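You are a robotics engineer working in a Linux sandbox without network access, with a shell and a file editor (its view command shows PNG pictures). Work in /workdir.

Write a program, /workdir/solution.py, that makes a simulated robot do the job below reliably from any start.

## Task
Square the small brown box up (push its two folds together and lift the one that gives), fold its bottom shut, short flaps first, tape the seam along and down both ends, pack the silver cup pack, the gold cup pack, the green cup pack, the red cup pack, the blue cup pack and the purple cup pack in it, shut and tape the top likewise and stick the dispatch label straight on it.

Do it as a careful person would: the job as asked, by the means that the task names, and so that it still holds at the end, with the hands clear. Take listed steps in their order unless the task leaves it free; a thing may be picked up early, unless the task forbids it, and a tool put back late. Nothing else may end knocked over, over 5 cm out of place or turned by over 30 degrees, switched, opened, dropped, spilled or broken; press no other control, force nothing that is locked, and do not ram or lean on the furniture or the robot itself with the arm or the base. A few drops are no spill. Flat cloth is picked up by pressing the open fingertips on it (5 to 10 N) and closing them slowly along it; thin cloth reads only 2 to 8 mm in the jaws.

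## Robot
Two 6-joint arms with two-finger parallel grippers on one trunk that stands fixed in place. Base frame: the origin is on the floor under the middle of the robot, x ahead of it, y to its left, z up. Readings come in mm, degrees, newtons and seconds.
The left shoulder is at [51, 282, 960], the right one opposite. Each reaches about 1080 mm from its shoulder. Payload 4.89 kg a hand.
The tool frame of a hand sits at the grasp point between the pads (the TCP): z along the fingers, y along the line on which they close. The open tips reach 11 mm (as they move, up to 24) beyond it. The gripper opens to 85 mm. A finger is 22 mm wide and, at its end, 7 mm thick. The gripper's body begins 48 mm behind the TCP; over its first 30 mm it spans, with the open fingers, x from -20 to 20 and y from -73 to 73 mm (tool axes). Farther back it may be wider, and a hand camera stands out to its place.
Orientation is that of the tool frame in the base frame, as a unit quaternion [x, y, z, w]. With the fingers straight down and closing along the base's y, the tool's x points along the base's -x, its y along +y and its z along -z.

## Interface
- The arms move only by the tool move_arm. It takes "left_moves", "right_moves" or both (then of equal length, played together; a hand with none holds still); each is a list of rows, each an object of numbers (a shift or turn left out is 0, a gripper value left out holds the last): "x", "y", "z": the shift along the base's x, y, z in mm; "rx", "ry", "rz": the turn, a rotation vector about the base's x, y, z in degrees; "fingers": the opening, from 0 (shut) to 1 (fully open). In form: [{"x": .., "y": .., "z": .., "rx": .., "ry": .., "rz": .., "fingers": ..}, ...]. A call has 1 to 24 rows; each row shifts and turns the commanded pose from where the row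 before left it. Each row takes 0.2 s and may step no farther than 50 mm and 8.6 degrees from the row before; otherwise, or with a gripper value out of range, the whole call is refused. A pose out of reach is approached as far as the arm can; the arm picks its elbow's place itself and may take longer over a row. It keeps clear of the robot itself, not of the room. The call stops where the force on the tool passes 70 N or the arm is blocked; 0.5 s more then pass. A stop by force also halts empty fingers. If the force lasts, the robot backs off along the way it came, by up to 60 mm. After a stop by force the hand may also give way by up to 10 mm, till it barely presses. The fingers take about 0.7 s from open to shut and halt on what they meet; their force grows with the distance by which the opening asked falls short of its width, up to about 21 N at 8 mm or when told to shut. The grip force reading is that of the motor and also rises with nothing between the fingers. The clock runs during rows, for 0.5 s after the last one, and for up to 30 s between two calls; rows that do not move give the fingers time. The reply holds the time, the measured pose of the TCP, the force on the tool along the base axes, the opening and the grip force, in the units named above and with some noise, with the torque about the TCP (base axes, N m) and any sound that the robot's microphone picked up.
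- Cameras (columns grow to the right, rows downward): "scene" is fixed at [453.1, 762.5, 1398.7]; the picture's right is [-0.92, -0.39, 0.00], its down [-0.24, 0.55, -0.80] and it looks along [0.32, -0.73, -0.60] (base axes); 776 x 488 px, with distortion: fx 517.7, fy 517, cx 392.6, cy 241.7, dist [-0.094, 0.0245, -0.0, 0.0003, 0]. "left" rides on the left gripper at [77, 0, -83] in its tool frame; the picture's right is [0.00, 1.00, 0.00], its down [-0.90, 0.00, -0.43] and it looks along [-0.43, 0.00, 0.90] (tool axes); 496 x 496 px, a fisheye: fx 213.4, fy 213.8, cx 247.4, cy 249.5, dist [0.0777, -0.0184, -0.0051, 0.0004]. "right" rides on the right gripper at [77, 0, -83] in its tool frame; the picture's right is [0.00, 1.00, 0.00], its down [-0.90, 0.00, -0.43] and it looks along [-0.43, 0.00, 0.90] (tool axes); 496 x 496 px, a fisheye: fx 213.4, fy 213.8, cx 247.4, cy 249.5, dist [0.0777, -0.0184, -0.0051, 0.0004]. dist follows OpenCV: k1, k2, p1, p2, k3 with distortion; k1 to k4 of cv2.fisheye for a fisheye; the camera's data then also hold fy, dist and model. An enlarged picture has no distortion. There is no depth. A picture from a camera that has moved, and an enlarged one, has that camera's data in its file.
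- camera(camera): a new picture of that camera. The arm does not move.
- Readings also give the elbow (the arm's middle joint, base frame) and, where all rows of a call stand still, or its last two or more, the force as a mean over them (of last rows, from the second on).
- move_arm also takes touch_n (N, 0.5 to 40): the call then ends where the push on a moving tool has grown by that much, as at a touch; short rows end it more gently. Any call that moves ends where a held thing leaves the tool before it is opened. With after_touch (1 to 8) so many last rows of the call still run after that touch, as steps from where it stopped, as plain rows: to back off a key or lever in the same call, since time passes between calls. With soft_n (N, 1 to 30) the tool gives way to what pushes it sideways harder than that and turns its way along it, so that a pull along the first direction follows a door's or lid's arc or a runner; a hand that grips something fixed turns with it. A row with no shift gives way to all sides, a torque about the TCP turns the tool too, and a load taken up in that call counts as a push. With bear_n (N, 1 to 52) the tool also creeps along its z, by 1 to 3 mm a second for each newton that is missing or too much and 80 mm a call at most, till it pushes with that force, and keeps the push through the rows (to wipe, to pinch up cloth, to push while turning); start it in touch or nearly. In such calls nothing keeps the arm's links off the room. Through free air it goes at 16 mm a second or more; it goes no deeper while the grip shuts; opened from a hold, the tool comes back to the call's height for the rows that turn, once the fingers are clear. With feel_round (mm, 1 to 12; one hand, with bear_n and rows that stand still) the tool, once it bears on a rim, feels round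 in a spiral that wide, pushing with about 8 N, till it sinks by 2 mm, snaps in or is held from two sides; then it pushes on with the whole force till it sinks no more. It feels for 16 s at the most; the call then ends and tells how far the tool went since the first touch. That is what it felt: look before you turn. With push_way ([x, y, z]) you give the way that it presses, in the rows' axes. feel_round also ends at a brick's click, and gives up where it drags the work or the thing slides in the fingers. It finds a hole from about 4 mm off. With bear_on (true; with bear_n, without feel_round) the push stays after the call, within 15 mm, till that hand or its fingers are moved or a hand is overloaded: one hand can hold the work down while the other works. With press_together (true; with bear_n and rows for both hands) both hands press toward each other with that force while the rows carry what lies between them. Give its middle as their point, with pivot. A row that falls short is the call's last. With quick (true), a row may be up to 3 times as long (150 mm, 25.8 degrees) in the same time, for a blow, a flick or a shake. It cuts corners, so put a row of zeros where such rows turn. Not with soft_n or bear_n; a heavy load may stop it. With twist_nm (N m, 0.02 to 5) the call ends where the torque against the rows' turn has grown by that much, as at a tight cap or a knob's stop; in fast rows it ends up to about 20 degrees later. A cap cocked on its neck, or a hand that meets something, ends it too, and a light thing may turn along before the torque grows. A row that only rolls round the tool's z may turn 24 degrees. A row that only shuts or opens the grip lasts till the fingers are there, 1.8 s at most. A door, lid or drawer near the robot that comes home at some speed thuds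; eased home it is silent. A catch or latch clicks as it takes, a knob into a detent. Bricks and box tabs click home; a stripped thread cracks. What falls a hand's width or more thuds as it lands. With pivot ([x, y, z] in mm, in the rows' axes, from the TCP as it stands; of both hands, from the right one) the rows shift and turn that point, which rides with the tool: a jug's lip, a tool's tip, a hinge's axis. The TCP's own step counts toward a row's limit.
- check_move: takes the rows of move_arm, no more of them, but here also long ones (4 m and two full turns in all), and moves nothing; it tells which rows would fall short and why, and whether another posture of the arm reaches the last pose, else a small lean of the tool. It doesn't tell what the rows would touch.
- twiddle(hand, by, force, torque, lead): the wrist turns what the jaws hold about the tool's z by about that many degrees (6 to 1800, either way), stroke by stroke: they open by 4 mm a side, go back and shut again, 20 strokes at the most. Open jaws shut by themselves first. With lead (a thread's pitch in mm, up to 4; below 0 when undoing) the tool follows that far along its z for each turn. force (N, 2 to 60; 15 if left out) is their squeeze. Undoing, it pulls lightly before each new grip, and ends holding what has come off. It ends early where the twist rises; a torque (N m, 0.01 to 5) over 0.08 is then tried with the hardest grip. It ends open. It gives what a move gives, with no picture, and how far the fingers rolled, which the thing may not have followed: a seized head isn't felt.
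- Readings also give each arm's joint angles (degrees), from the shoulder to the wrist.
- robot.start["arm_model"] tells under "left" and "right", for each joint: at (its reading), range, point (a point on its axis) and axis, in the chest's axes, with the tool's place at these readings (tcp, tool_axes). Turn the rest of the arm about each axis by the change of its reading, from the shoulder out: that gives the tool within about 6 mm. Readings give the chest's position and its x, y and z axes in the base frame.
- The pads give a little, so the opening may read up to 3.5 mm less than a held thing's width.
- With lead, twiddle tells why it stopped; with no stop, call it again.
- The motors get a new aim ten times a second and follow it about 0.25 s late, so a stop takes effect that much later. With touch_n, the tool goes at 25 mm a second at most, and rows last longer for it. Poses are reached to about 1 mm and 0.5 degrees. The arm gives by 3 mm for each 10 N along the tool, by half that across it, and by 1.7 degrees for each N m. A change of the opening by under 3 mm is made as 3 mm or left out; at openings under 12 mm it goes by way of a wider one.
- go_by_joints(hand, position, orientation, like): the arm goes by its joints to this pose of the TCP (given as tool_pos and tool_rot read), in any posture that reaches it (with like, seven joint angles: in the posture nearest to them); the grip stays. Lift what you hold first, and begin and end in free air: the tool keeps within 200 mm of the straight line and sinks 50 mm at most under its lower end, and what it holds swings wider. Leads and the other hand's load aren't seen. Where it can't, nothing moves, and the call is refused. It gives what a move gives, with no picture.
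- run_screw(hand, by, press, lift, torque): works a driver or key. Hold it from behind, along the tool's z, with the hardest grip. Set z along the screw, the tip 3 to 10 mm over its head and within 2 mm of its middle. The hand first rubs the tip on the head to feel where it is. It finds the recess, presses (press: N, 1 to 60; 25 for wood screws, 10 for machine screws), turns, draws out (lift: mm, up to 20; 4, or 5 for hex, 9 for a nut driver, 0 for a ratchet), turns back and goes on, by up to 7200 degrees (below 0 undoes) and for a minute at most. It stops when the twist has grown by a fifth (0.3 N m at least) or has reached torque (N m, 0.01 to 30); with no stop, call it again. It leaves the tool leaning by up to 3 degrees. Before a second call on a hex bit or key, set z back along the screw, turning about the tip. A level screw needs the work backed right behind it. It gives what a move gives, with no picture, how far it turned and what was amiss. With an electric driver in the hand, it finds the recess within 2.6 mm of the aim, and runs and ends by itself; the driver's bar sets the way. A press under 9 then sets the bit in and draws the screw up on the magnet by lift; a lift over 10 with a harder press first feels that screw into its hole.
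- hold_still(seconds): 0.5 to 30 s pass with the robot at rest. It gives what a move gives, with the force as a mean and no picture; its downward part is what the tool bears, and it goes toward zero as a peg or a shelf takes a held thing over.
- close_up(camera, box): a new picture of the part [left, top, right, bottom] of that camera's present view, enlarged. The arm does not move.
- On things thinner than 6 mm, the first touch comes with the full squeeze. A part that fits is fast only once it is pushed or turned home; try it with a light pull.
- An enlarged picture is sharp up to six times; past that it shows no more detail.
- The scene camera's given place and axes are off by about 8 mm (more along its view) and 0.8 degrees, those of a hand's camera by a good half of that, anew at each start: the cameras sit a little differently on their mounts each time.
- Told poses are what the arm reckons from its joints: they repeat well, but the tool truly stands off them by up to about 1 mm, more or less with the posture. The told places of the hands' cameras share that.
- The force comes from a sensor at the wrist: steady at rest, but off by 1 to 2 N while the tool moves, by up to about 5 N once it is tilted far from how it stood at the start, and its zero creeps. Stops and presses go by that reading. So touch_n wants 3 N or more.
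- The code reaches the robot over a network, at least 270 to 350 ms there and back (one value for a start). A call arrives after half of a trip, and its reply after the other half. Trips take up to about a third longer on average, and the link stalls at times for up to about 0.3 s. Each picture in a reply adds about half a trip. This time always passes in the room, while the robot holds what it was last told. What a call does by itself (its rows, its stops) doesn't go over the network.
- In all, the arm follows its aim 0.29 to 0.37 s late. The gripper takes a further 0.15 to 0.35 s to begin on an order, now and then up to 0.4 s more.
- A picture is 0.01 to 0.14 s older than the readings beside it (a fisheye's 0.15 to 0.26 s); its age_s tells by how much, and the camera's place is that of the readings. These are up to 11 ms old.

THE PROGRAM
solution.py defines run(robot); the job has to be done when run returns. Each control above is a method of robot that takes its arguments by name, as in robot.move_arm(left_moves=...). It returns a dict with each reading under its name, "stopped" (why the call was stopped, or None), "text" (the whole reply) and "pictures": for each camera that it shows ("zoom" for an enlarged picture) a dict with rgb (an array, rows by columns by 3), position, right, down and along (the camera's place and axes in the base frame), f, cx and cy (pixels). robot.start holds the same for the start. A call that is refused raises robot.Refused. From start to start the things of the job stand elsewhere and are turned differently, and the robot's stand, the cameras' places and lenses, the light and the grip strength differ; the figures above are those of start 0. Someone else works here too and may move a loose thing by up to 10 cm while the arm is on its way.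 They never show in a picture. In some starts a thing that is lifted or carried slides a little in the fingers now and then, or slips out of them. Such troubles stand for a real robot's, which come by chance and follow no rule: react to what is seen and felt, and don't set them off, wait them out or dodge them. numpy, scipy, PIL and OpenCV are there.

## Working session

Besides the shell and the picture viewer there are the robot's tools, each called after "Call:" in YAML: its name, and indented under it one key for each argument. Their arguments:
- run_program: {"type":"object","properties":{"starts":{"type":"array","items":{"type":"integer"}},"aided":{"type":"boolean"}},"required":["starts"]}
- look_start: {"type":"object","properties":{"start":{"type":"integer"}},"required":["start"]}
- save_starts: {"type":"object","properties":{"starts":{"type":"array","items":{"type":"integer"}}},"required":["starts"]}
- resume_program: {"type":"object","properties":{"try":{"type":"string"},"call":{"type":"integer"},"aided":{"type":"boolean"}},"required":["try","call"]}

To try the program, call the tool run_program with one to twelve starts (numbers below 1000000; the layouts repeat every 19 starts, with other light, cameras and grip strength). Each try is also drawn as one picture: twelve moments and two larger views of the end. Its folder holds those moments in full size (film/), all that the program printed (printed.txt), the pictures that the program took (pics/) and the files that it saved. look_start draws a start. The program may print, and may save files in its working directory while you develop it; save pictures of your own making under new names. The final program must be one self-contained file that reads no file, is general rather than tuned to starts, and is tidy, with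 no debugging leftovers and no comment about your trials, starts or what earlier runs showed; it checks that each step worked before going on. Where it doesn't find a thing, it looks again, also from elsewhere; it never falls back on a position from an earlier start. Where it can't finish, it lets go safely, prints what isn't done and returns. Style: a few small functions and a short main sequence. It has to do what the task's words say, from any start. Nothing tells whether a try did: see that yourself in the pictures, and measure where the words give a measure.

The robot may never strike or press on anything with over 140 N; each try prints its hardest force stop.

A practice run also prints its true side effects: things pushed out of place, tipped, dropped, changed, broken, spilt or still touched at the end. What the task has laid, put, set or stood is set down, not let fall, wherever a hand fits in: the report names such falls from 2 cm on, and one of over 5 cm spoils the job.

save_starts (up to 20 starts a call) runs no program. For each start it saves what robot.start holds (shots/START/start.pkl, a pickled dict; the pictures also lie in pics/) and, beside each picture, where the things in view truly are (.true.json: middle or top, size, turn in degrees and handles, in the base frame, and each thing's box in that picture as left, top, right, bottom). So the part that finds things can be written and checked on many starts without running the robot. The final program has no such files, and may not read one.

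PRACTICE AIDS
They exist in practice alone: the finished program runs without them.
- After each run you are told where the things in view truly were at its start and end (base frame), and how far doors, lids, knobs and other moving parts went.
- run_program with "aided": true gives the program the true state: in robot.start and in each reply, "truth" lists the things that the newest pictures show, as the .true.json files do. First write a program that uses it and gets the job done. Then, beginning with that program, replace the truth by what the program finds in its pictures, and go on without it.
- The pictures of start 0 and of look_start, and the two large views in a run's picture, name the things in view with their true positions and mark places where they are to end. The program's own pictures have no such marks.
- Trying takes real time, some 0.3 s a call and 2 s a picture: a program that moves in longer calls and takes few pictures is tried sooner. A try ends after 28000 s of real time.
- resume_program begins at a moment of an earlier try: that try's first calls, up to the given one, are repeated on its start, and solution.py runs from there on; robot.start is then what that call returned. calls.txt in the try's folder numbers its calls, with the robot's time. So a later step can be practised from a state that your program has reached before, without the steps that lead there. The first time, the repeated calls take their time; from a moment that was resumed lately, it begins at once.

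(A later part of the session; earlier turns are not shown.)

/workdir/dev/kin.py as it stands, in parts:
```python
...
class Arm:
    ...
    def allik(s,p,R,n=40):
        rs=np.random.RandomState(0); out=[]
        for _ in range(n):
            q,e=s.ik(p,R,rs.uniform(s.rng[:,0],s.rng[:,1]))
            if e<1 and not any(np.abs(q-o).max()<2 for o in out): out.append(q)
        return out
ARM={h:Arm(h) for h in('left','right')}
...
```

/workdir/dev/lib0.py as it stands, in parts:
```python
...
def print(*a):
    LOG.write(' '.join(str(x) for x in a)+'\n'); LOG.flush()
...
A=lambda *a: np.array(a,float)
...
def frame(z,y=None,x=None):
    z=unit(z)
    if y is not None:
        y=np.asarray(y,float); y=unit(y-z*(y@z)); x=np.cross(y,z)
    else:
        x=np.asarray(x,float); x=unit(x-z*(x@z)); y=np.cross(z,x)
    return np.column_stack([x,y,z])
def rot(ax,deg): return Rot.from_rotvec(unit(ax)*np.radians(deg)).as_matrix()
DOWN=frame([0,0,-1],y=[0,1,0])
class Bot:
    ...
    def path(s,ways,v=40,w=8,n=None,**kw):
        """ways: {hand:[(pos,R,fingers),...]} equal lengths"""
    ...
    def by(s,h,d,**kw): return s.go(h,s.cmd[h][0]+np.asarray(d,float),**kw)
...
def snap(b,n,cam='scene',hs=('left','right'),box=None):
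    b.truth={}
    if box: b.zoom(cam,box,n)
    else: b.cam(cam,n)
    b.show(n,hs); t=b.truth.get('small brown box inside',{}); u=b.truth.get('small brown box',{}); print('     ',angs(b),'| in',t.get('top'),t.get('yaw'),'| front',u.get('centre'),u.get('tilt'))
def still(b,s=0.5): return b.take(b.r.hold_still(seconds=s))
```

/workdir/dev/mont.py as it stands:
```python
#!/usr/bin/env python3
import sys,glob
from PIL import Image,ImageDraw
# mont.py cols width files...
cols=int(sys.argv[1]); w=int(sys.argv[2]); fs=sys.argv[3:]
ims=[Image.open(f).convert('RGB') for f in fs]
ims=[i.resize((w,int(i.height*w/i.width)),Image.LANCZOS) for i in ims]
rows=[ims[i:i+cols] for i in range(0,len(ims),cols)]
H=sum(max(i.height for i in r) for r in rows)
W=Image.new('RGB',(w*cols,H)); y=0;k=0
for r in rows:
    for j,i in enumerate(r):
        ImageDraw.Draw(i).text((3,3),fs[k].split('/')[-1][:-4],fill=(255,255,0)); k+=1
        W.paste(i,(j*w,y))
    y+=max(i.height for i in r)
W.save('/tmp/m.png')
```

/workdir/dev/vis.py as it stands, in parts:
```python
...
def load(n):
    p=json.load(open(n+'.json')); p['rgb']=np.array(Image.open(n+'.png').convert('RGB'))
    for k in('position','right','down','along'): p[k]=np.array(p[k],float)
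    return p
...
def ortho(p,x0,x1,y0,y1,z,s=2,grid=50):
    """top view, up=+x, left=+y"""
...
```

View /workdir/start0/pics/000_scene.png

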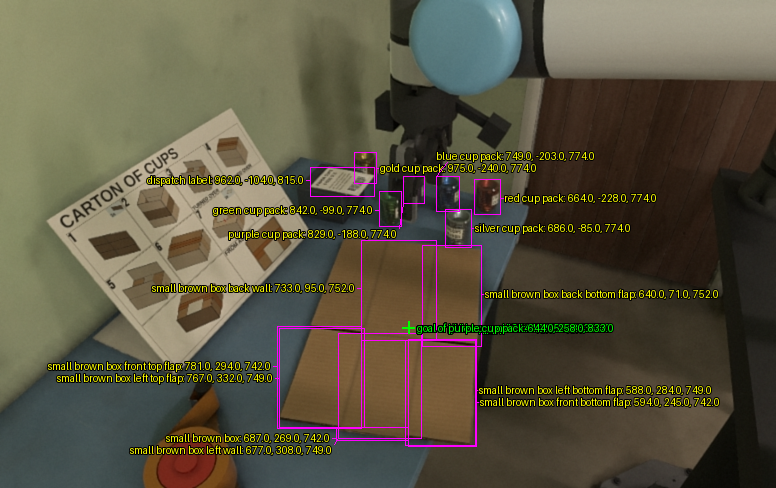

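```bash
cd /workdir; ls runs runs/010_start20 runs/001* runs/001*/pics; nproc; free -g; python3 - <<'E'
import json
for s in range(19):
    import glob
    T={}
    for f in glob.glob(f'shots/{s}/pics/*.true.json'):
        d=json.load(open(f))
        for t in (d if isinstance(d,list) else d.get('things',d)): T[t['name']]=t
    if s==0: 
        for n,t in T.items(): print(t)
E
```

```text
runs:
002_start1
003_start1
004_start1
005_start1
006_start1
007_start1
008_start20
009_start20
010_start20

runs/010_start20:
calls.txt
f120.json
f120.png
f135.json
f135.png
f45.json
f45.png
f90.json
f90.png
film
film.png
log.txt
pics
printed.txt
r120.json
r120.png
r135.json
r135.png
r45.json
r45.png
r90.json
r90.png
solution.py
2
               total        used        free      shared  buff/cache   available
Mem:               3           0           3           0           0           3
Swap:              0           0           0
{'name': 'small brown box', 'centre': [687.0, 269.0, 742.0], 'size': [260.0, 101.0, 4.0], 'yaw': -75.0, 'tilt': 0, 'foot_top_z': [740.0, 743.0]}
{'name': 'silver cup pack', 'centre': [686.0, -85.0, 774.0], 'size': [52.0, 52.0, 68.0], 'yaw': 174.0, 'tilt': 0, 'foot_top_z': [740.0, 808.0], 'box': [76, 214, 110, 245]}
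{'name': 'small brown box inside', 'top': [644.0, 258.0, 833.0], 'size': [248.0, 168.0], 'yaw': -75.0}
{'name': 'gold cup pack', 'centre': [975.0, -240.0, 774.0], 'size': [52.0, 52.0, 68.0], 'yaw': 172.0, 'tilt': 0, 'foot_top_z': [740.0, 808.0], 'box': [71, 307, 97, 337]}
{'name': 'green cup pack', 'centre': [842.0, -99.0, 774.0], 'size': [52.0, 52.0, 68.0], 'yaw': -93.0, 'tilt': 0, 'foot_top_z': [740.0, 808.0], 'box': [91, 274, 122, 306]}
{'name': 'red cup pack', 'centre': [664.0, -228.0, 774.0], 'size': [52.0, 52.0, 68.0], 'yaw': -95.0, 'tilt': 0, 'foot_top_z': [740.0, 808.0], 'box': [34, 208, 65, 238]}
{'name': 'blue cup pack', 'centre': [749.0, -203.0, 774.0], 'size': [52.0, 52.0, 68.0], 'yaw': -81.0, 'tilt': 0, 'foot_top_z': [740.0, 808.0], 'box': [50, 241, 79, 271]}
{'name': 'purple cup pack', 'centre': [829.0, -188.0, 774.0], 'size': [52.0, 52.0, 68.0], 'yaw': -62.0, 'tilt': 0, 'foot_top_z': [740.0, 808.0], 'box': [65, 268, 94, 299]}
{'name': 'dispatch label', 'centre': [962.0, -104.0, 815.0], 'size': [91.0, 114.0, 0.0], 'yaw': -86.0, 'tilt': 0, 'foot_top_z': [814.0, 816.0], 'box': [92, 315, 130, 348]}
{'name': 'small brown box left bottom flap', 'centre': [588.0, 284.0, 749.0], 'handles': [[559.0, 247.0, 750.0]], 'moves': 'turns', 'axis': [0.26, -0.97, 0.03], 'pivot': [632.0, 296.0, 749.0], 'now': 0.0, 'shut_open': [90.0, 0.0], 'box': [214, 134, 317, 207]}
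{'name': 'small brown box left wall', 'centre': [677.0, 308.0, 749.0], 'moves': 'turns', 'axis': [-0.97, -0.26, 0.0], 'pivot': [700.0, 221.0, 750.0], 'now': 2.0, 'shut_open': [90.0, 0.0], 'box': [227, 181, 325, 250]}
{'name': 'small brown box front bottom flap', 'centre': [594.0, 245.0, 742.0], 'handles': [[547.0, 276.0, 742.0]], 'moves': 'turns', 'axis': [-0.26, 0.97, 0.0], 'pivot': [638.0, 256.0, 742.0], 'now': 0.0, 'shut_open': [90.0, 0.0], 'box': [210, 132, 310, 204]}
{'name': 'small brown box left top flap', 'centre': [767.0, 332.0, 749.0], 'handles': [[803.0, 341.0, 749.0]], 'moves': 'turns', 'axis': [-0.26, 0.97, -0.03], 'pivot': [722.0, 320.0, 749.0], 'now': 0.0, 'shut_open': [90.0, 0.0], 'box': [241, 227, 327, 284]}
{'name': 'small brown box front top flap', 'centre': [781.0, 294.0, 742.0], 'handles': [[817.0, 303.0, 742.0]], 'moves': 'turns', 'axis': [0.26, -0.97, 0.0], 'pivot': [736.0, 282.0, 742.0], 'now': 0.0, 'shut_open': [90.0, 0.0], 'box': [240, 250, 326, 284]}
{'name': 'small brown box back wall', 'centre': [733.0, 95.0, 752.0], 'moves': 'turns', 'axis': [-0.97, -0.26, 0.0], 'pivot': [767.0, -30.0, 750.0], 'now': 178.0, 'shut_open': [90.0, 0.0], 'box': [117, 203, 241, 278]}
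{'name': 'small brown box back bottom flap', 'centre': [640.0, 71.0, 752.0], 'handles': [[615.0, 20.0, 752.0]], 'moves': 'turns', 'axis': [0.26, -0.97, 0.0], 'pivot': [684.0, 82.0, 752.0], 'now': 0.0, 'shut_open': [90.0, 0.0], 'box': [100, 157, 225, 238]}ls: cannot access 'runs/001*': No such file or directory
ls: cannot access 'runs/001*/pics': No such file or directory
```

```bash
cd /workdir; for r in runs/00[2-7]*; do echo $r $(ls $r | grep png | tr '\n' ' '); done; cat dev/e5.py; cat runs/007_start1/log.txt | cut -c1-220 | head -40
```

```text
runs/002_start1 card.png cups.png film.png gun.png
runs/003_start1 card0.png card1.png card2.png card3.png film.png gun0.png gun1.png gun2.png gun3.png gunz0.png gunz1.png gunz2.png gunz3.png
runs/004_start1 film.png s0.png s1.png s3.png s5.png s7.png s9.png t0.png t1.png
runs/005_start1 film.png s0.png s1.png s2.png s3.png s4.png s5.png s6.png t0.png t1.png t2.png t3.png t4.png t5.png t6.png t7.png t8.png t9.png
runs/006_start1 film.png s0.png s1.png s2.png s3.png s4.png s5.png s6.png s7.png
runs/007_start1 film.png g0.png g1.png g2.png g3.png gun0.png gun1.png gun2.png gunz0.png gunz1.png gunz2.png o.png
def run(robot):
    b=Bot(robot)
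    b.go('left',A(780,480,1000),DOWN)
    for i,(eye,tg,right) in enumerate([(A(790,530,1000),A(820,530,770),[0,1,0]),(A(840,490,920),A(900,500,770),[0,1,0]),(A(800,610,900),A(900,510,770),[1,1,0])]):
        p,R=cam_pose(eye,tg,right)
        b.go('left',p,R); b.show(); b.cam('left','gun%d'%i); b.zoom('left',[160,150,340,330] if i else [100,60,400,360],'gunz%d'%i)
    b.go('left',A(780,541,1000),DOWN)
    Rg=rot([0,0,1],-10)@DOWN
    b.go('left',A(735,534,850),Rg); b.go('left',A(735,534,772),v=15); b.cam('left','g0')
    b.grip('left',0); still(b); b.show('grip'); b.cam('left','g1')
    b.by('left',[0,0,10],v=3); still(b); b.show('lift');b.tr('gun')
    b.by('left',[0,0,80],v=10); still(b); b.show('lift'); b.cam('left','g2');b.tr('gun')
    still(b,5); b.cam('scene','g3');b.tr('gun'); b.show()
 t=4.5 | l p[837.6,529.7,897.5] F[-0.4,0.1,-0.6] T[-0.04,-0.06,0.01] w85.3 | r p[652.3,-271.5,1029.1] F[0.1,-0.1,-0.2] T[0.01,0.01,0.03] w85.3
 t=7.4 | l p[910.9,496.4,832.6] F[-0.8,0.2,-0.2] T[-0.05,-0.13,0.0] w85.3 | r p[652.2,-271.7,1029.1] F[0.0,-0.2,-1.1] T[0.03,-0.03,0.02] w85.3
 t=11.1 | l p[872.6,537.5,852.8] F[-0.8,-0.8,-0.6] T[0.07,-0.11,0.05] w85.3 | r p[652.2,-271.3,1029.2] F[-0.1,-0.4,-0.6] T[0.1,-0.04,0.0] w85.3
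grip t=22.9 | l p[735.2,533.6,772.0] F[-1.0,0.1,0.6] T[-0.15,-0.29,0.04] w22.0 | r p[652.2,-271.6,1029.1] F[0.0,-0.1,-0.7] T[0.03,-0.01,0.03] w85.3
lift t=26.8 | l p[735.0,533.6,782.0] F[-0.5,-0.2,-4.7] T[-0.01,0.25,-0.02] w22.0 | r p[652.3,-271.5,1029.0] F[0.3,-0.4,-0.5] T[0.07,0.03,0.02] w85.3
   T red tape gun {'centre': [789.0, 541.0, 777.0], 'size': [307.0, 125.0, 58.0], 'yaw': -10.0, 'tilt': 2, 'foot_top_z': [742.0, 812.0], 'handles': [[694.0, 540.0, 780.0]]}
lift t=30.7 | l p[734.8,533.7,863.3] F[-1.1,0.4,-2.3] T[-0.22,-0.04,-0.04] w22.0 | r p[652.2,-271.5,1029.1] F[-0.1,-0.3,-0.5] T[0.07,-0.02,0.03] w85.3
   T red tape gun {'centre': [792.0, 541.0, 836.0], 'size': [307.0, 125.0, 58.0], 'yaw': -10.0, 'tilt': 29, 'foot_top_z': [735.0, 937.0], 'handles': [[708.0, 538.0, 882.0]]}
   T red tape gun {'centre': [792.0, 541.0, 836.0], 'size': [307.0, 125.0, 58.0], 'yaw': -10.0, 'tilt': 29, 'foot_top_z': [735.0, 937.0], 'handles': [[708.0, 538.0, 882.0]]}
 t=37.2 | l p[734.8,533.7,863.2] F[-0.9,0.3,-2.8] T[-0.18,-0.07,0.0] w22.0 | r p[652.2,-271.5,1029.1] F[-0.1,-0.6,-0.5] T[0.11,-0.03,0.03] w85.3
```

```bash
cd /workdir; R=runs/007_start1; dev/mont.py 3 420 $R/gunz0.png $R/gunz1.png $R/gunz2.png runs/003_start1/gunz0.png runs/003_start1/gunz2.png runs/003_start1/gunz3.png
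```

```text
(no output)
```

View /tmp/m.png

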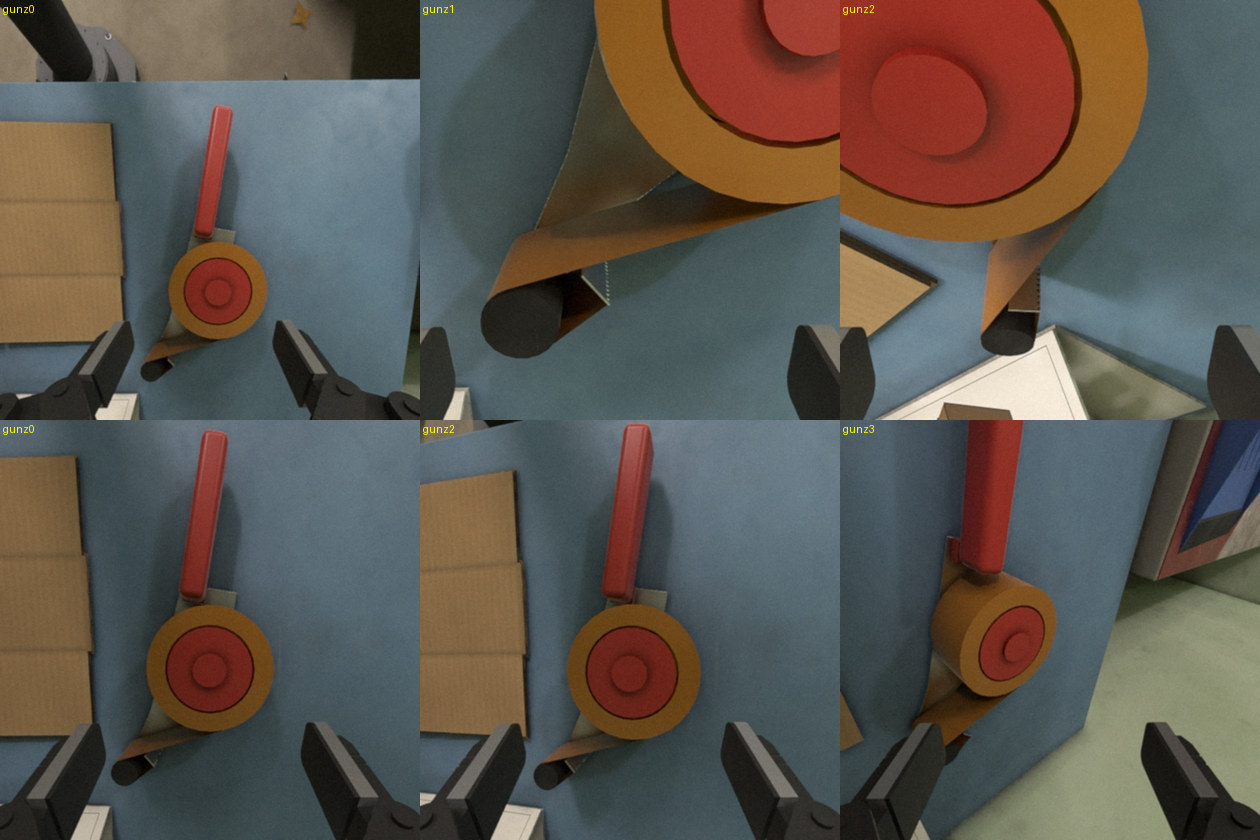

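```bash
cd /workdir; cat > dev/lay.py <<'E'
import json,glob,numpy as np
def truth(s):
    T={}
    for f in sorted(glob.glob(f'/workdir/shots/{s}/pics/*.true.json')):
        d=json.load(open(f))
        for t in (d if isinstance(d,list) else d.get('things',d)): T[t['name']]=t
    return T
if __name__=='__main__':
  names=set()
  for s in range(19):
    T=truth(s); names|=set(T)
    b=T['small brown box']; g=T.get('red tape gun',{}); l=T.get('dispatch label',{}); c=[t for n,t in T.items() if 'card' in n or 'leaflet' in n or 'instr' in n]
    cups=sorted([t['centre'][:2] for n,t in T.items() if 'cup pack' in n and 'centre' in t],key=lambda p:-p[1])
    f=lambda v:'(%d,%d)'%tuple(v[:2])
    print(s,'box',f(b['centre']),int(b['yaw']),'gun',g and (f(g['handles'][0]),int(g['yaw'])),'lab',l and (f(l['centre']),int(l['yaw'])),'card',[f(t['centre']) for t in c],'cups',' '.join(f(p) for p in cups))
  print(sorted(names))
E
dev/py dev/lay.py; dev/py - <<'E'
from kin import *
for h in ARM: print(ARM[h].rng.tolist())
E
```

```text
0 box (687,269) -75 gun {} lab ('(962,-104)', -86) card [] cups (686,-85) (842,-99) (829,-188) (749,-203) (664,-228) (975,-240)
1 box (765,290) -90 gun {} lab ('(940,-130)', -90) card [] cups (734,-74) (830,-95) (615,-101) (652,-217) (813,-228) (910,-250)
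2 box (693,362) -85 gun {} lab ('(971,-72)', -70) card [] cups (624,-11) (708,-19) (827,-28) (721,-110) (811,-124) (611,-173)
3 box (765,290) -90 gun {} lab ('(940,-130)', -90) card [] cups (612,-75) (824,-76) (745,-95) (777,-171) (670,-216) (913,-230)
[[-170.0, 170.0], [-95.0, 112.0], [2.0, 164.0], [-66.0, 273.0], [-170.0, 170.0], [-175.0, 175.0]]
[[-170.0, 170.0], [-95.0, 112.0], [2.0, 164.0], [-66.0, 273.0], [-170.0, 170.0], [-175.0, 175.0]]Traceback (most recent call last):
  File "/workdir/dev/lay.py", line 12, in <module>
    b=T['small brown box']; g=T.get('red tape gun',{}); l=T.get('dispatch label',{}); c=[t for n,t in T.items() if 'card' in n or 'leaflet' in n or 'instr' in n]
      ~^^^^^^^^^^^^^^^^^^^
KeyError: 'small brown box'
```

```bash
cd /workdir; ls shots/4/pics shots/1/pics; python3 -c "
import json
d=json.load(open('shots/4/pics/000_left.true.json')); print(type(d), str(d)[:1500])"; dev/py - <<'E'
import pickle
for s in range(19):
    d=pickle.load(open(f'/workdir/shots/{s}/start.pkl','rb')); print(s,[k for k in d if 'truth' in k], d['left_tool_pos'],d['right_tool_pos'],d['chest position'])
E
cat runs/008_start20/printed.txt | cut -c1-400 | head -40
```

```text
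shots/1/pics:
000_left.json
000_left.png
000_left.true.json
000_right.json
000_right.png
000_right.true.json
000_scene.json
000_scene.png
000_scene.true.json

shots/4/pics:
000_left.json
000_left.png
000_left.true.json
000_right.json
000_right.png
000_right.true.json
000_scene.json
000_scene.png
000_scene.true.json
<class 'dict'> {'time_s': 0.0, 'things': [{'name': 'silver cup pack', 'centre': [676.0, -17.0, 774.0], 'size': [52.0, 52.0, 68.0], 'yaw': 63.0, 'tilt': 0, 'foot_top_z': [740.0, 808.0], 'box': [40, 194, 80, 232]}, {'name': 'small brown box inside', 'top': [718.0, 320.0, 833.0], 'size': [248.0, 168.0], 'yaw': -95.0}, {'name': 'gold cup pack', 'centre': [778.0, -77.0, 774.0], 'size': [52.0, 52.0, 68.0], 'yaw': 128.0, 'tilt': 0, 'foot_top_z': [740.0, 808.0], 'box': [38, 243, 72, 278]}, {'name': 'green cup pack', 'centre': [902.0, -61.0, 774.0], 'size': [52.0, 52.0, 68.0], 'yaw': 72.0, 'tilt': 0, 'foot_top_z': [740.0, 808.0], 'box': [62, 289, 96, 326]}, {'name': 'red cup pack', 'centre': [680.0, -104.0, 774.0], 'size': [52.0, 52.0, 68.0], 'yaw': -158.0, 'tilt': 0, 'foot_top_z': [740.0, 808.0], 'box': [17, 201, 46, 235]}, {'name': 'blue cup pack', 'centre': [709.0, -189.0, 774.0], 'size': [52.0, 52.0, 68.0], 'yaw': 58.0, 'tilt': 0, 'foot_top_z': [740.0, 808.0], 'box': [4, 218, 35, 247]}, {'name': 'purple cup pack', 'centre': [873.0, -148.0, 774.0], 'size': [52.0, 52.0, 68.0], 'yaw': -121.0, 'tilt': 0, 'foot_top_z': [740.0, 808.0], 'box': [36, 278, 67, 313]}, {'name': 'dispatch label', 'centre': [1044.0, -36.0, 815.0], 'size': [91.0, 114.0, 0.0], 'yaw': -115.0, 'tilt': 0, 'foot_top_z': [814.0, 816.0]}, {'name': 'small brown box left bottom flap', 'centre': [674.0, 364.0, 749.0], 'handles': [[634.0, 339.0, 750.0]], 'moves': 'turns', 'axis': [-0.09, -1.0, 0.03], 'pivot':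 [720.0, 360.0, 749.0], 'now'
0 [] [645.1, 248.5, 1062.4] [562.4, -308.0, 1095.5] [-0.1, -0.1, 960.0]
1 [] [581.5, 216.1, 1087.4] [652.2, -271.6, 1029.1] [-0.2, -0.0, 959.9]
2 [] [570.3, 358.4, 1071.9] [687.3, -288.0, 1025.6] [-0.1, -0.1, 959.7]
3 [] [520.6, 207.3, 1108.5] [602.4, -231.5, 1018.3] [0.1, -0.2, 960.1]
4 [] [679.0, 337.0, 1006.5] [540.0, -255.7, 1068.2] [0.1, -0.1, 960.0]
5 [] [621.7, 260.7, 1091.4] [617.0, -274.4, 1022.2] [-0.0, 0.1, 959.9]
6 [] [606.5, 206.6, 1065.3] [607.3, -209.8, 1087.7] [-0.1, 0.1, 960.1]
7 [] [578.2, 212.3, 1050.9] [562.2, -254.3, 1029.2] [0.1, 0.1, 959.9]
8 [] [605.7, 208.6, 1098.9] [681.4, -344.7, 1069.5] [0.0, 0.0, 960.0]
9 [] [581.7, 322.6, 1068.5] [521.9, -201.7, 1070.4] [-0.0, -0.1, 959.8]
10 [] [573.8, 188.1, 1022.5] [665.7, -310.3, 1008.1] [0.2, 0.2, 959.9]
11 [] [607.9, 155.7, 1045.4] [622.3, -301.2, 1017.0] [0.0, -0.1, 960.2]
12 [] [533.3, 172.7, 1060.0] [666.6, -278.5, 1037.5] [-0.1, 0.1, 960.0]
13 [] [550.7, 250.1, 1015.7] [623.3, -330.0, 1080.2] [0.1, -0.1, 960.0]
14 [] [515.8, 219.9, 1111.2] [651.2, -192.3, 1046.9] [0.0, 0.1, 959.9]
15 [] [527.1, 189.6, 1031.7] [550.7, -253.1, 1112.6] [0.1, 0.1, 960.0]
16 [] [581.8, 236.8, 1104.8] [553.0, -242.2, 1030.3] [0.1, -0.1, 960.1]
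17 [] [601.2, 142.3, 1048.5] [611.7, -390.5, 1103.3] [-0.3, -0.1, 960.1]
18 [] [590.7, 352.6, 1056.9] [519.3, -211.2, 1037.3] [0.0, 0.1, 959.9]
```

```bash
cd /workdir; cat > dev/lay.py <<'E'
import json,glob,numpy as np
def truth(s):
    T={}
    for f in sorted(glob.glob(f'/workdir/shots/{s}/pics/*.true.json')):
        for t in json.load(open(f))['things']: T[t['name']]=t
    return T
if __name__=='__main__':
  names=set()
  for s in range(19):
    T=truth(s); names|=set(T)
    b=T['small brown box inside']; g=T.get('red tape gun',{}); l=T.get('dispatch label',{})
    cups=sorted([t['centre'][:2] for n,t in T.items() if 'cup pack' in n and 'centre' in t],key=lambda p:-p[1])
    f=lambda v:'(%d,%d)'%tuple(v[:2])
    y=np.radians(b['yaw']); c=np.array(b['top'][:2])+44.5*np.array([-np.sin(y),np.cos(y)])
    print(s,'box',f(c),int(b['yaw']),'gun',g and (f(g['handles'][0]),int(g['yaw'])),'lab',l and (f(l['centre']),int(l['yaw'])),'cups',' '.join(f(p) for p in cups))
E
dev/py dev/lay.py; cat > /tmp/o.py <<'E'
from vis import *
ims=[]
for s in range(19):
    a=ortho(load(f'/workdir/shots/{s}/pics/000_left'),520,1150,-380,780,740,s=.3,grid=100); b=ortho(load(f'/workdir/shots/{s}/pics/000_right'),520,1150,-380,780,740,s=.3,grid=100)
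    k=int(780*.3); a[:,k:]=b[:,k:]; cv2.putText(a,str(s),(3,30),0,.7,(255,255,255),2); ims.append(a)
ims.append(ims[0]*0)
Image.fromarray(np.vstack([np.hstack(ims[i:i+4]) for i in range(0,20,4)])).save('/tmp/m.png')
E
dev/py /tmp/o.py
```

```text
0 box (686,269) -75 gun {} lab ('(962,-104)', -86) cups (686,-85) (842,-99) (829,-188) (749,-203) (664,-228) (975,-240)
1 box (764,290) -90 gun {} lab ('(940,-130)', -90) cups (734,-74) (830,-95) (615,-101) (652,-217) (813,-228) (910,-250)
2 box (693,361) -85 gun {} lab ('(971,-72)', -70) cups (624,-11) (708,-19) (827,-28) (721,-110) (811,-124) (611,-173)
3 box (764,290) -90 gun {} lab ('(940,-130)', -90) cups (612,-75) (824,-76) (745,-95) (777,-171) (670,-216) (913,-230)
4 box (762,316) -95 gun {} lab ('(1044,-36)', -115) cups (676,-17) (902,-61) (778,-77) (680,-104) (873,-148) (709,-189)
5 box (751,251) -90 gun {} lab ('(1008,-129)', -85) cups (844,-101) (703,-103) (675,-177) (838,-208) (740,-262) (838,-293)
6 box (764,290) -90 gun {} lab ('(940,-130)', -90) cups (854,-76) (679,-92) (745,-95) (738,-208) (607,-210) (872,-250)
7 box (764,290) -90 gun {} lab ('(940,-130)', -90) cups (865,-61) (747,-85) (660,-95) (744,-206) (624,-207) (825,-215)
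8 box (799,281) -105 gun {} lab ('(992,-115)', -65) cups (717,-67) (822,-76) (641,-173) (780,-174) (883,-223) (763,-253)
9 box (771,324) -97 gun {} lab ('(1019,-60)', -81) cups (704,-60) (907,-69) (789,-72) (815,-154) (895,-155) (712,-161)
10 box (810,243) -106 gun {} lab ('(1019,-190)', -77) cups (671,-139) (897,-177) (769,-183) (803,-262) (674,-264) (906,-275)
11 box (728,223) -85 gun {} lab ('(1004,-177)', -69) cups (700,-181) (794,-181) (876,-214) (695,-271) (787,-273) (886,-288)
12 box (761,245) -68 gun {} lab ('(1037,-180)', -62) cups (864,-121) (761,-145) (670,-156) (778,-228) (691,-241) (888,-278)
13 box (810,254) -101 gun {} lab ('(993,-183)', -79) cups (945,-40) (787,-117) (647,-120) (773,-232) (679,-233) (882,-278)
14 box (760,327) -94 gun {} lab ('(961,-125)', -66) cups (780,-52) (853,-52) (669,-92) (715,-174) (633,-219) (892,-247)
15 box (754,262) -93 gun {} lab ('(1061,-137)', -87) cups (721,-80) (683,-179) (901,-189) (791,-225) (946,-273) (701,-282)
16 box (738,287) -73 gun {} lab ('(950,-127)', -82) cups (743,-66) (639,-84) (837,-112) (715,-165) (830,-206) (977,-238)
17 box (769,214) -96 gun {} lab ('(945,-146)', -88) cups (650,-120) (743,-124) (838,-190) (737,-233) (644,-245) (824,-280)
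18 box (764,340) -90 gun {} lab ('(940,-80)', -90) cups (847,-21) (610,-33) (745,-45) (767,-121) (840,-152) (684,-158)
```

View /tmp/m.png

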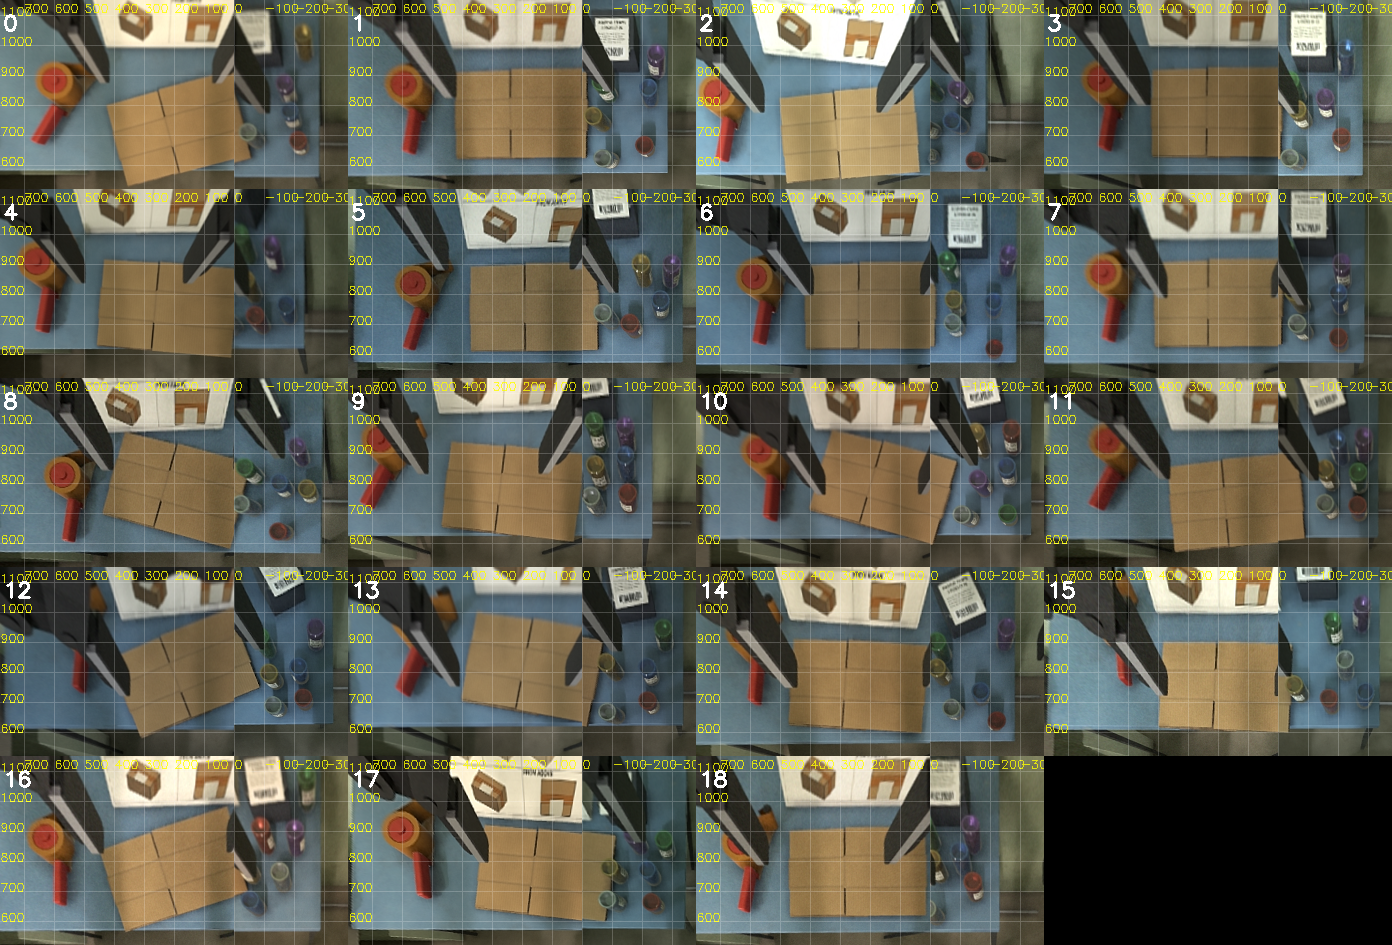

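```bash
cd /workdir
cat > /tmp/k.py <<'E'
from kin import *
from mock import caps,segd
import itertools
np.set_printoptions(precision=0,suppress=True,linewidth=200)
Z=np.array([0,0,1.])
def gunpose(C,de,u,z,beta,t,gx=55):
    d=np.array([np.cos(np.radians(de)),np.sin(np.radians(de)),0]); b=np.radians(beta)
    ex=-(d*np.cos(b)+Z*np.sin(b)); ez=np.cross(Z,d); ey=np.cross(ez,ex)
    O=C+d*u+Z*z-237*ex+34*ey; t=np.radians(t)
    tz=ex*np.cos(t)-ez*np.sin(t); tx=-ex*np.sin(t)-ez*np.cos(t)
    G={'h':(O-60*ex,O+70*ex,18),'roll':(O+129*ex+25*ey,O+129*ex+25*ey+1e-3,60),'nose':(O+180*ex-20*ey,O+237*ex-34*ey,28)}
    return O+gx*ex,np.column_stack([tx,np.cross(tz,tx),tz]),G
if __name__=='__main__':
  for C in (np.array([690,185,936.]),np.array([750,185,936.])):
    for de in (15,30,45):
      for t in (60,75,90):
        out=[]
        for u,z,be in[(-144,-55,110),(-144,11,110),(0,11,105),(130,11,60),(144,-55,55),(144,-55,90)]:
            p,R,G=gunpose(C,de,u,z,be,t)
            s=[q for q in ARM['left'].allik(p,R,12) if abs(q[0])<60 and q[4]>0]
            out.append(str(s[0]) if s else '--')
        print(C[0],de,t,' '.join(out).replace('.',''))
E
dev/py /tmp/k.py
```

```text
690.0 15 60 [ -6  -8 144 169  34 106] [ -6 -17 138 154  34 106] [ -9   3 117 144  32 101] [-12  50  34  60  28  96] [-12  60  26  56  28  95] [-11  30  84 121  30  98]
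690.0 15 75 [-11   3 147 184  17 104] [-11  -9 143 167  17 104] [-12   9 121 154  16 100] [-13  44  53  73  14  96] [-13  52  48  70  14  95] [-13  33  89 129  15  97]
690.0 15 90 [-12  32 135 256   3 160] [-12  20 134 244   3 160] [-13  32 109 231   2 165] [ -14   62   49  201    1 -150] [ -14   72   39  201    1 -145] --
690.0 30 60 [ 11   3 140 199  57 137] [ 11  -6 135 185  57 137] [ -3   4 121 171  44 128] [-16  36  64  96  26 119] [-17  44  61  94  25 117] [-13  26  96 149  34 122]
690.0 30 75 [  5  16 142 227  43 144] [  5   4 139 212  43 144] [ -7  13 123 197  30 138] [-17  36  79 136  14 143] [-18  43  76 135  13 142] [-15  33  99 176  21 136]
690.0 30 90 [  2  31 136 257  32 160] [  2  19 135 245  32 160] [ -9  28 117 235  21 165] [ -17   51   70  212   13 -150] [ -18   60   64  214   12 -145] --
690.0 45 60 [ 26  12 130 204  83 153] [ 26   4 126 192  83 153] [  4   6 121 184  62 146] [-19  27  84 130  27 145] [-21  34  84 131  25 143] [-13  22 106 170  43 141]
690.0 45 75 [ 21  22 132 229  72 155] [ 21  12 130 217  72 155] [  1  14 124 209  51 152] [-20  33  92 176  21 175] -- [-15  30 107 199  33 156]
690.0 45 90 [ 18  33 130 253  63 160] [ 18  23 129 242  63 160] [ -2  26 121 237  43 165] [ -20   42   88  220   25 -150] [ -21   51   84  225   24 -145] --
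750.0 15 60 [ -5   1 136 172  35 107] [ -5  -7 131 158  35 107] [ -8  11 108 145  32 103] -- -- [-10  38  71 117  30 100]
750.0 15 75 [ -9  12 138 188  18 109] [ -9   1 134 174  18 109] [-11  17 111 157  17 104] [-12  55  33  68  14  99] [-12  66  23  62  14  99] [-12  40  76 128  15 101]
750.0 15 90 [-10  35 125 250   5 160] [-10  25 124 240   5 160] [-12  38  98 226   3 165] [ -13   76   20  186    2 -150] -- --
750.0 30 60 [  9  10 132 197  56 136] [  9   1 128 185  56 136] [ -3  12 112 170  45 129] [-15  46  48  92  26 122] [-15  54  43  89  24 120] [-11  33  84 146  35 124]
750.0 30 75 [  5  21 133 222  42 143] [  5  11 131 210  42 143] [ -6  20 114 195  31 139] [-16  45  65 135  14 148] [-16  52  61 134  13 147] [-13  40  87 173  22 139]
750.0 30 90 [  2  34 127 251  32 160] [  2  24 126 241  32 160] [ -8  33 107 230  22 165] [ -16   59   54  203   14 -150] [ -16   69   46  205   14 -145] --
750.0 45 60 [ 22  17 123 201  80 152] [ 22  10 119 190  80 152] [  4  13 112 182  62 146] [-18  35  72 129  28 148] [-19  42  70 129  25 147] [-12  29  95 167  44 143]
750.0 45 75 [ 18  26 125 225  69 154] [ 18  17 123 214  69 154] [  0  21 115 206  51 152] -- -- [-14  36  96 195  34 157]
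750.0 45 90 [ 15  36 122 248  60 160] [ 15  27 121 238  60 160] [ -2  31 111 232  43 165] [ -18   49   75  214   27 -150] [ -19   57   70  218   26 -145] --
```

```bash
cd /workdir/dev; cat > lib1.py <<'E'
UP=A(0,0,1)
def azi(a): return A(np.cos(np.radians(a)),np.sin(np.radians(a)),0)
def hand(cam,toward=0,lean=0):
    """fingers down, camera at azimuth cam, the wrist leaning toward an azimuth"""
    return rot(azi(toward+90),lean)@frame(-UP,x=azi(cam))
def reach(f): return 11+13*np.sqrt(1-f*f)
def tip(p,R,f,x=0,side=0):
    """pose with a fingertip point at p; side +-1: inner edge of that finger"""
    return p-R@A(x,side*42.5*f,reach(f)),R,f
class Box:
    def __init__(s,x,y,z,yaw): s.c=A(x,y,z); s.yaw=yaw
    def at(s,u,n,z): return s.c+u*azi(s.yaw)+n*azi(s.yaw+90)+z*UP
    def hand(s,cam,toward=0,lean=0): return hand(s.yaw+cam,s.yaw+toward,lean)
def arc(half,r,a):
    a=np.radians(a); return half-r*np.sin(a)+3.6*np.cos(a),r*np.cos(a)+3.6*np.sin(a)
def back(P,d): return (P[0]-P[1][:,2]*d,)+tuple(P[1:])
def up(P,d): return (P[0]+UP*d,)+tuple(P[1:])
E
cat > e9.py <<'E'
MOCK_START={'left':([715,331,1007],rot([0,1,0],28)@DOWN),'right':([715,68,1006],rot([0,1,0],12)@DOWN)}
def run(robot):
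    b=Bot(robot)
    def both(L,R,**k): return b.path({'left':L,'right':R},**k)
    def ends(B,z,f): return [(B.at(131.8,0,z),B.hand(90),f)],[(B.at(-131.8,0,z),B.hand(90),f)]
    B=Box(700,200,933,90)
    both(*ends(B,75,.5)); both(*ends(B,75,0),n=6); both(*ends(B,78,0))
    P=[ends(Box(700+10*k/6,200-15*k/6,933,90-10*k),78,0) for k in range(1,7)]
    both([p[0][0] for p in P],[p[1][0] for p in P],w=5)
    B=Box(710,185,933,30)
    both(*ends(B,74,0)); both(*ends(B,74,.5),n=5); snap(b,'y')
    # short flaps
    RL=B.hand(0,0,20); RR=B.hand(90,-90,15)
    def L(a,r=60,o=0): u,z=arc(130,r,a); return tip(B.at(u+o,-12,z-4),RL,.5,x=-11)
    def Rt(a,r=78,o=0): u,z=arc(130,r,a); return tip(B.at(-u-o,-25,z-4),RR,1,x=-11,side=-1)
    both([(B.at(131.8,0,130),),up(L(0,o=20),60),L(0,o=20)],[up(Rt(0,o=20),40),up(Rt(0,o=20),20),Rt(0,o=20)]); snap(b,'s0')
    both([L(a) for a in(0,15,30,48,66)],[Rt(a) for a in(0,15,30,45,58)],v=8); still(b); snap(b,'s1')
    both([L(80),L(92,55),L(95,55)],[Rt(70,81),Rt(80,85),Rt(91,87)],v=8); still(b); snap(b,'s2')
    b.path({'left':[back(L(95,55),25),back(L(95,55),130)]}); still(b); snap(b,'s3')
    RL=B.hand(90,90,50)
    def LL(a,r=65,o=0): u,z=arc(90,r,a); return tip(B.at(0,u+o,z),RL,.6,x=float(np.interp(a,[35,45],[-11,11])))
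    b.path({'left':[(B.at(150,170,130),B.hand(50,70,35)),LL(0,o=40)]})
    b.path({'left':[LL(a) for a in(0,15,30)]},v=8); still(b); snap(b,'l1')
    b.path({'left':[LL(a,r) for a,r in((45,62),(60,58),(75,52),(88,48))]},v=8); still(b); snap(b,'l2')
    b.by('left',[0,0,-8],v=2); still(b); snap(b,'l3')
    b.path({'right':[back(b.cmd['right'],120)]}); still(b); snap(b,'l4')
    def RRt(a,r=65,o=0): u,z=arc(90,r,a); return tip(B.at(-50,-u-o,z),B.hand(90,-90,np.interp(a,[0,45],[20,35])),.6,x=float(np.interp(a,[50,60],[11,-11])))
    b.path({'right':[up(RRt(0,o=25),70),RRt(0,o=25)]})
    b.path({'right':[RRt(a) for a in(0,15,30,45,60,75,90)]},v=8); still(b); snap(b,'r1')
    still(b,20)
    both([back(b.cmd['left'],80)],[back(b.cmd['right'],100)],v=15); still(b); snap(b,'r2')
    still(b,10); snap(b,'r3')
E
./mk.sh lib0.py lib1.py e9.py; cat mk.sh; ./py mock.py | cut -c1-230
```

```text
#!/bin/bash
cd /workdir/dev; cat "$@" > /workdir/solution.py
1 l p[ 700  332 1008] q[ -4  21  84 106  90  -4] step11 s5=1.00 r p[ 700   68 1008] q[28 45 46 91 90 28] step10 s5=1.00 clear 74 Rw3/fore
2 l p[ 700  332 1008] q[ -4  21  84 106  90  -4] step0 s5=1.00 r p[ 700   68 1008] q[28 45 46 91 90 28] step0 s5=1.00 clear 75 Lw3/fore
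3 l p[ 700  332 1011] q[ -4  21  84 105  90  -4] step0 s5=1.00 r p[ 700   68 1011] q[28 45 46 91 90 28] step0 s5=1.00 clear 75 Lw3/fore
4 l p[ 824  251 1011] q[  3  41  53  94  90 -57] step5 s5=1.00 r p[ 596  119 1011] q[35 37 59 96 90 95] step6 s5=1.00 clear 75 Lw3/fore
5 l p[ 824  251 1007] q[  3  41  53  94  90 -57] step1 s5=1.00 r p[ 596  119 1007] q[35 38 59 97 90 95] step1 s5=1.00 clear 75 Rw3/fore
6 l p[ 824  251 1007] q[  3  41  53  94  90 -57] step0 s5=1.00 r p[ 596  119 1007] q[35 38 59 97 90 95] step0 s5=1.00 clear 75 Rw3/fore
7 l p[ 865  260 1006] q[   0  112    2  -66   88 -149] step106 s5=0.98 SHORT 901 r p[ 622  115 1020] q[29 38 58 96 75 89] step8 s5=0.97 clear -45 Lfore/table
8 l p[798 222 974] q[  -1  112    2  -66   78 -149] step3 s5=0.97 SHORT 872 r p[698 158 987] q[29 55 32 87 75 89] step2 s5=0.97 clear -45 Lfore/table
9 l p[796 221 945] q[  -1  112    2  -66   78 -149] step0 s5=0.98 SHORT 862 r p[718 170 945] q[29 61 28 88 75 89] step1 s5=0.97 clear -45 Lfore/table
10 l p[ 835  243 1067] q[  -1  112    2  -66   79 -149] step0 s5=0.98 SHORT 882 clear -45 Lfore/table
11 l p[ 631  321 1003] q[-23   7 164 -66  40 -80] step158 s5=0.65 SHORT 959 clear -63 Lw3/upper
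12 l p[668 258 996] q[-15  14 159 -66  42 -67] step2 s5=0.65 SHORT 687 clear -63 Lw3/upper
13 l p[684 230 960] q[-11  22 153 -66  43 -62] step1 s5=0.68 SHORT 644 clear -34 Lw3/upper
14 l p[684 230 952] q[-11  24 153 -66  43 -62] step0 s5=0.69 SHORT 606 clear -8 Lw3/upper
15 r p[ 734  143 1060] q[27 64  2 64 75 87] step15 s5=0.97 SHORT 232 clear -7 Lw3/upper
16 r p[ 735   42 1014] q[19 47 42 86 70 78] step14 s5=0.94 clear -7 Lw3/upper
17 r p[681 136 960] q[23 49 52 96 55 81] step2 s5=0.82 clear -7 Lw3/upper
18 l p[ 654  283 1004] q[-18   9 163 -66  41 -72] step2 s5=0.66 SHORT 668 r p[ 710   86 1042] q[19 48 41 81 56 76] step2 s5=0.82 clear -60 Lw3/upper
```

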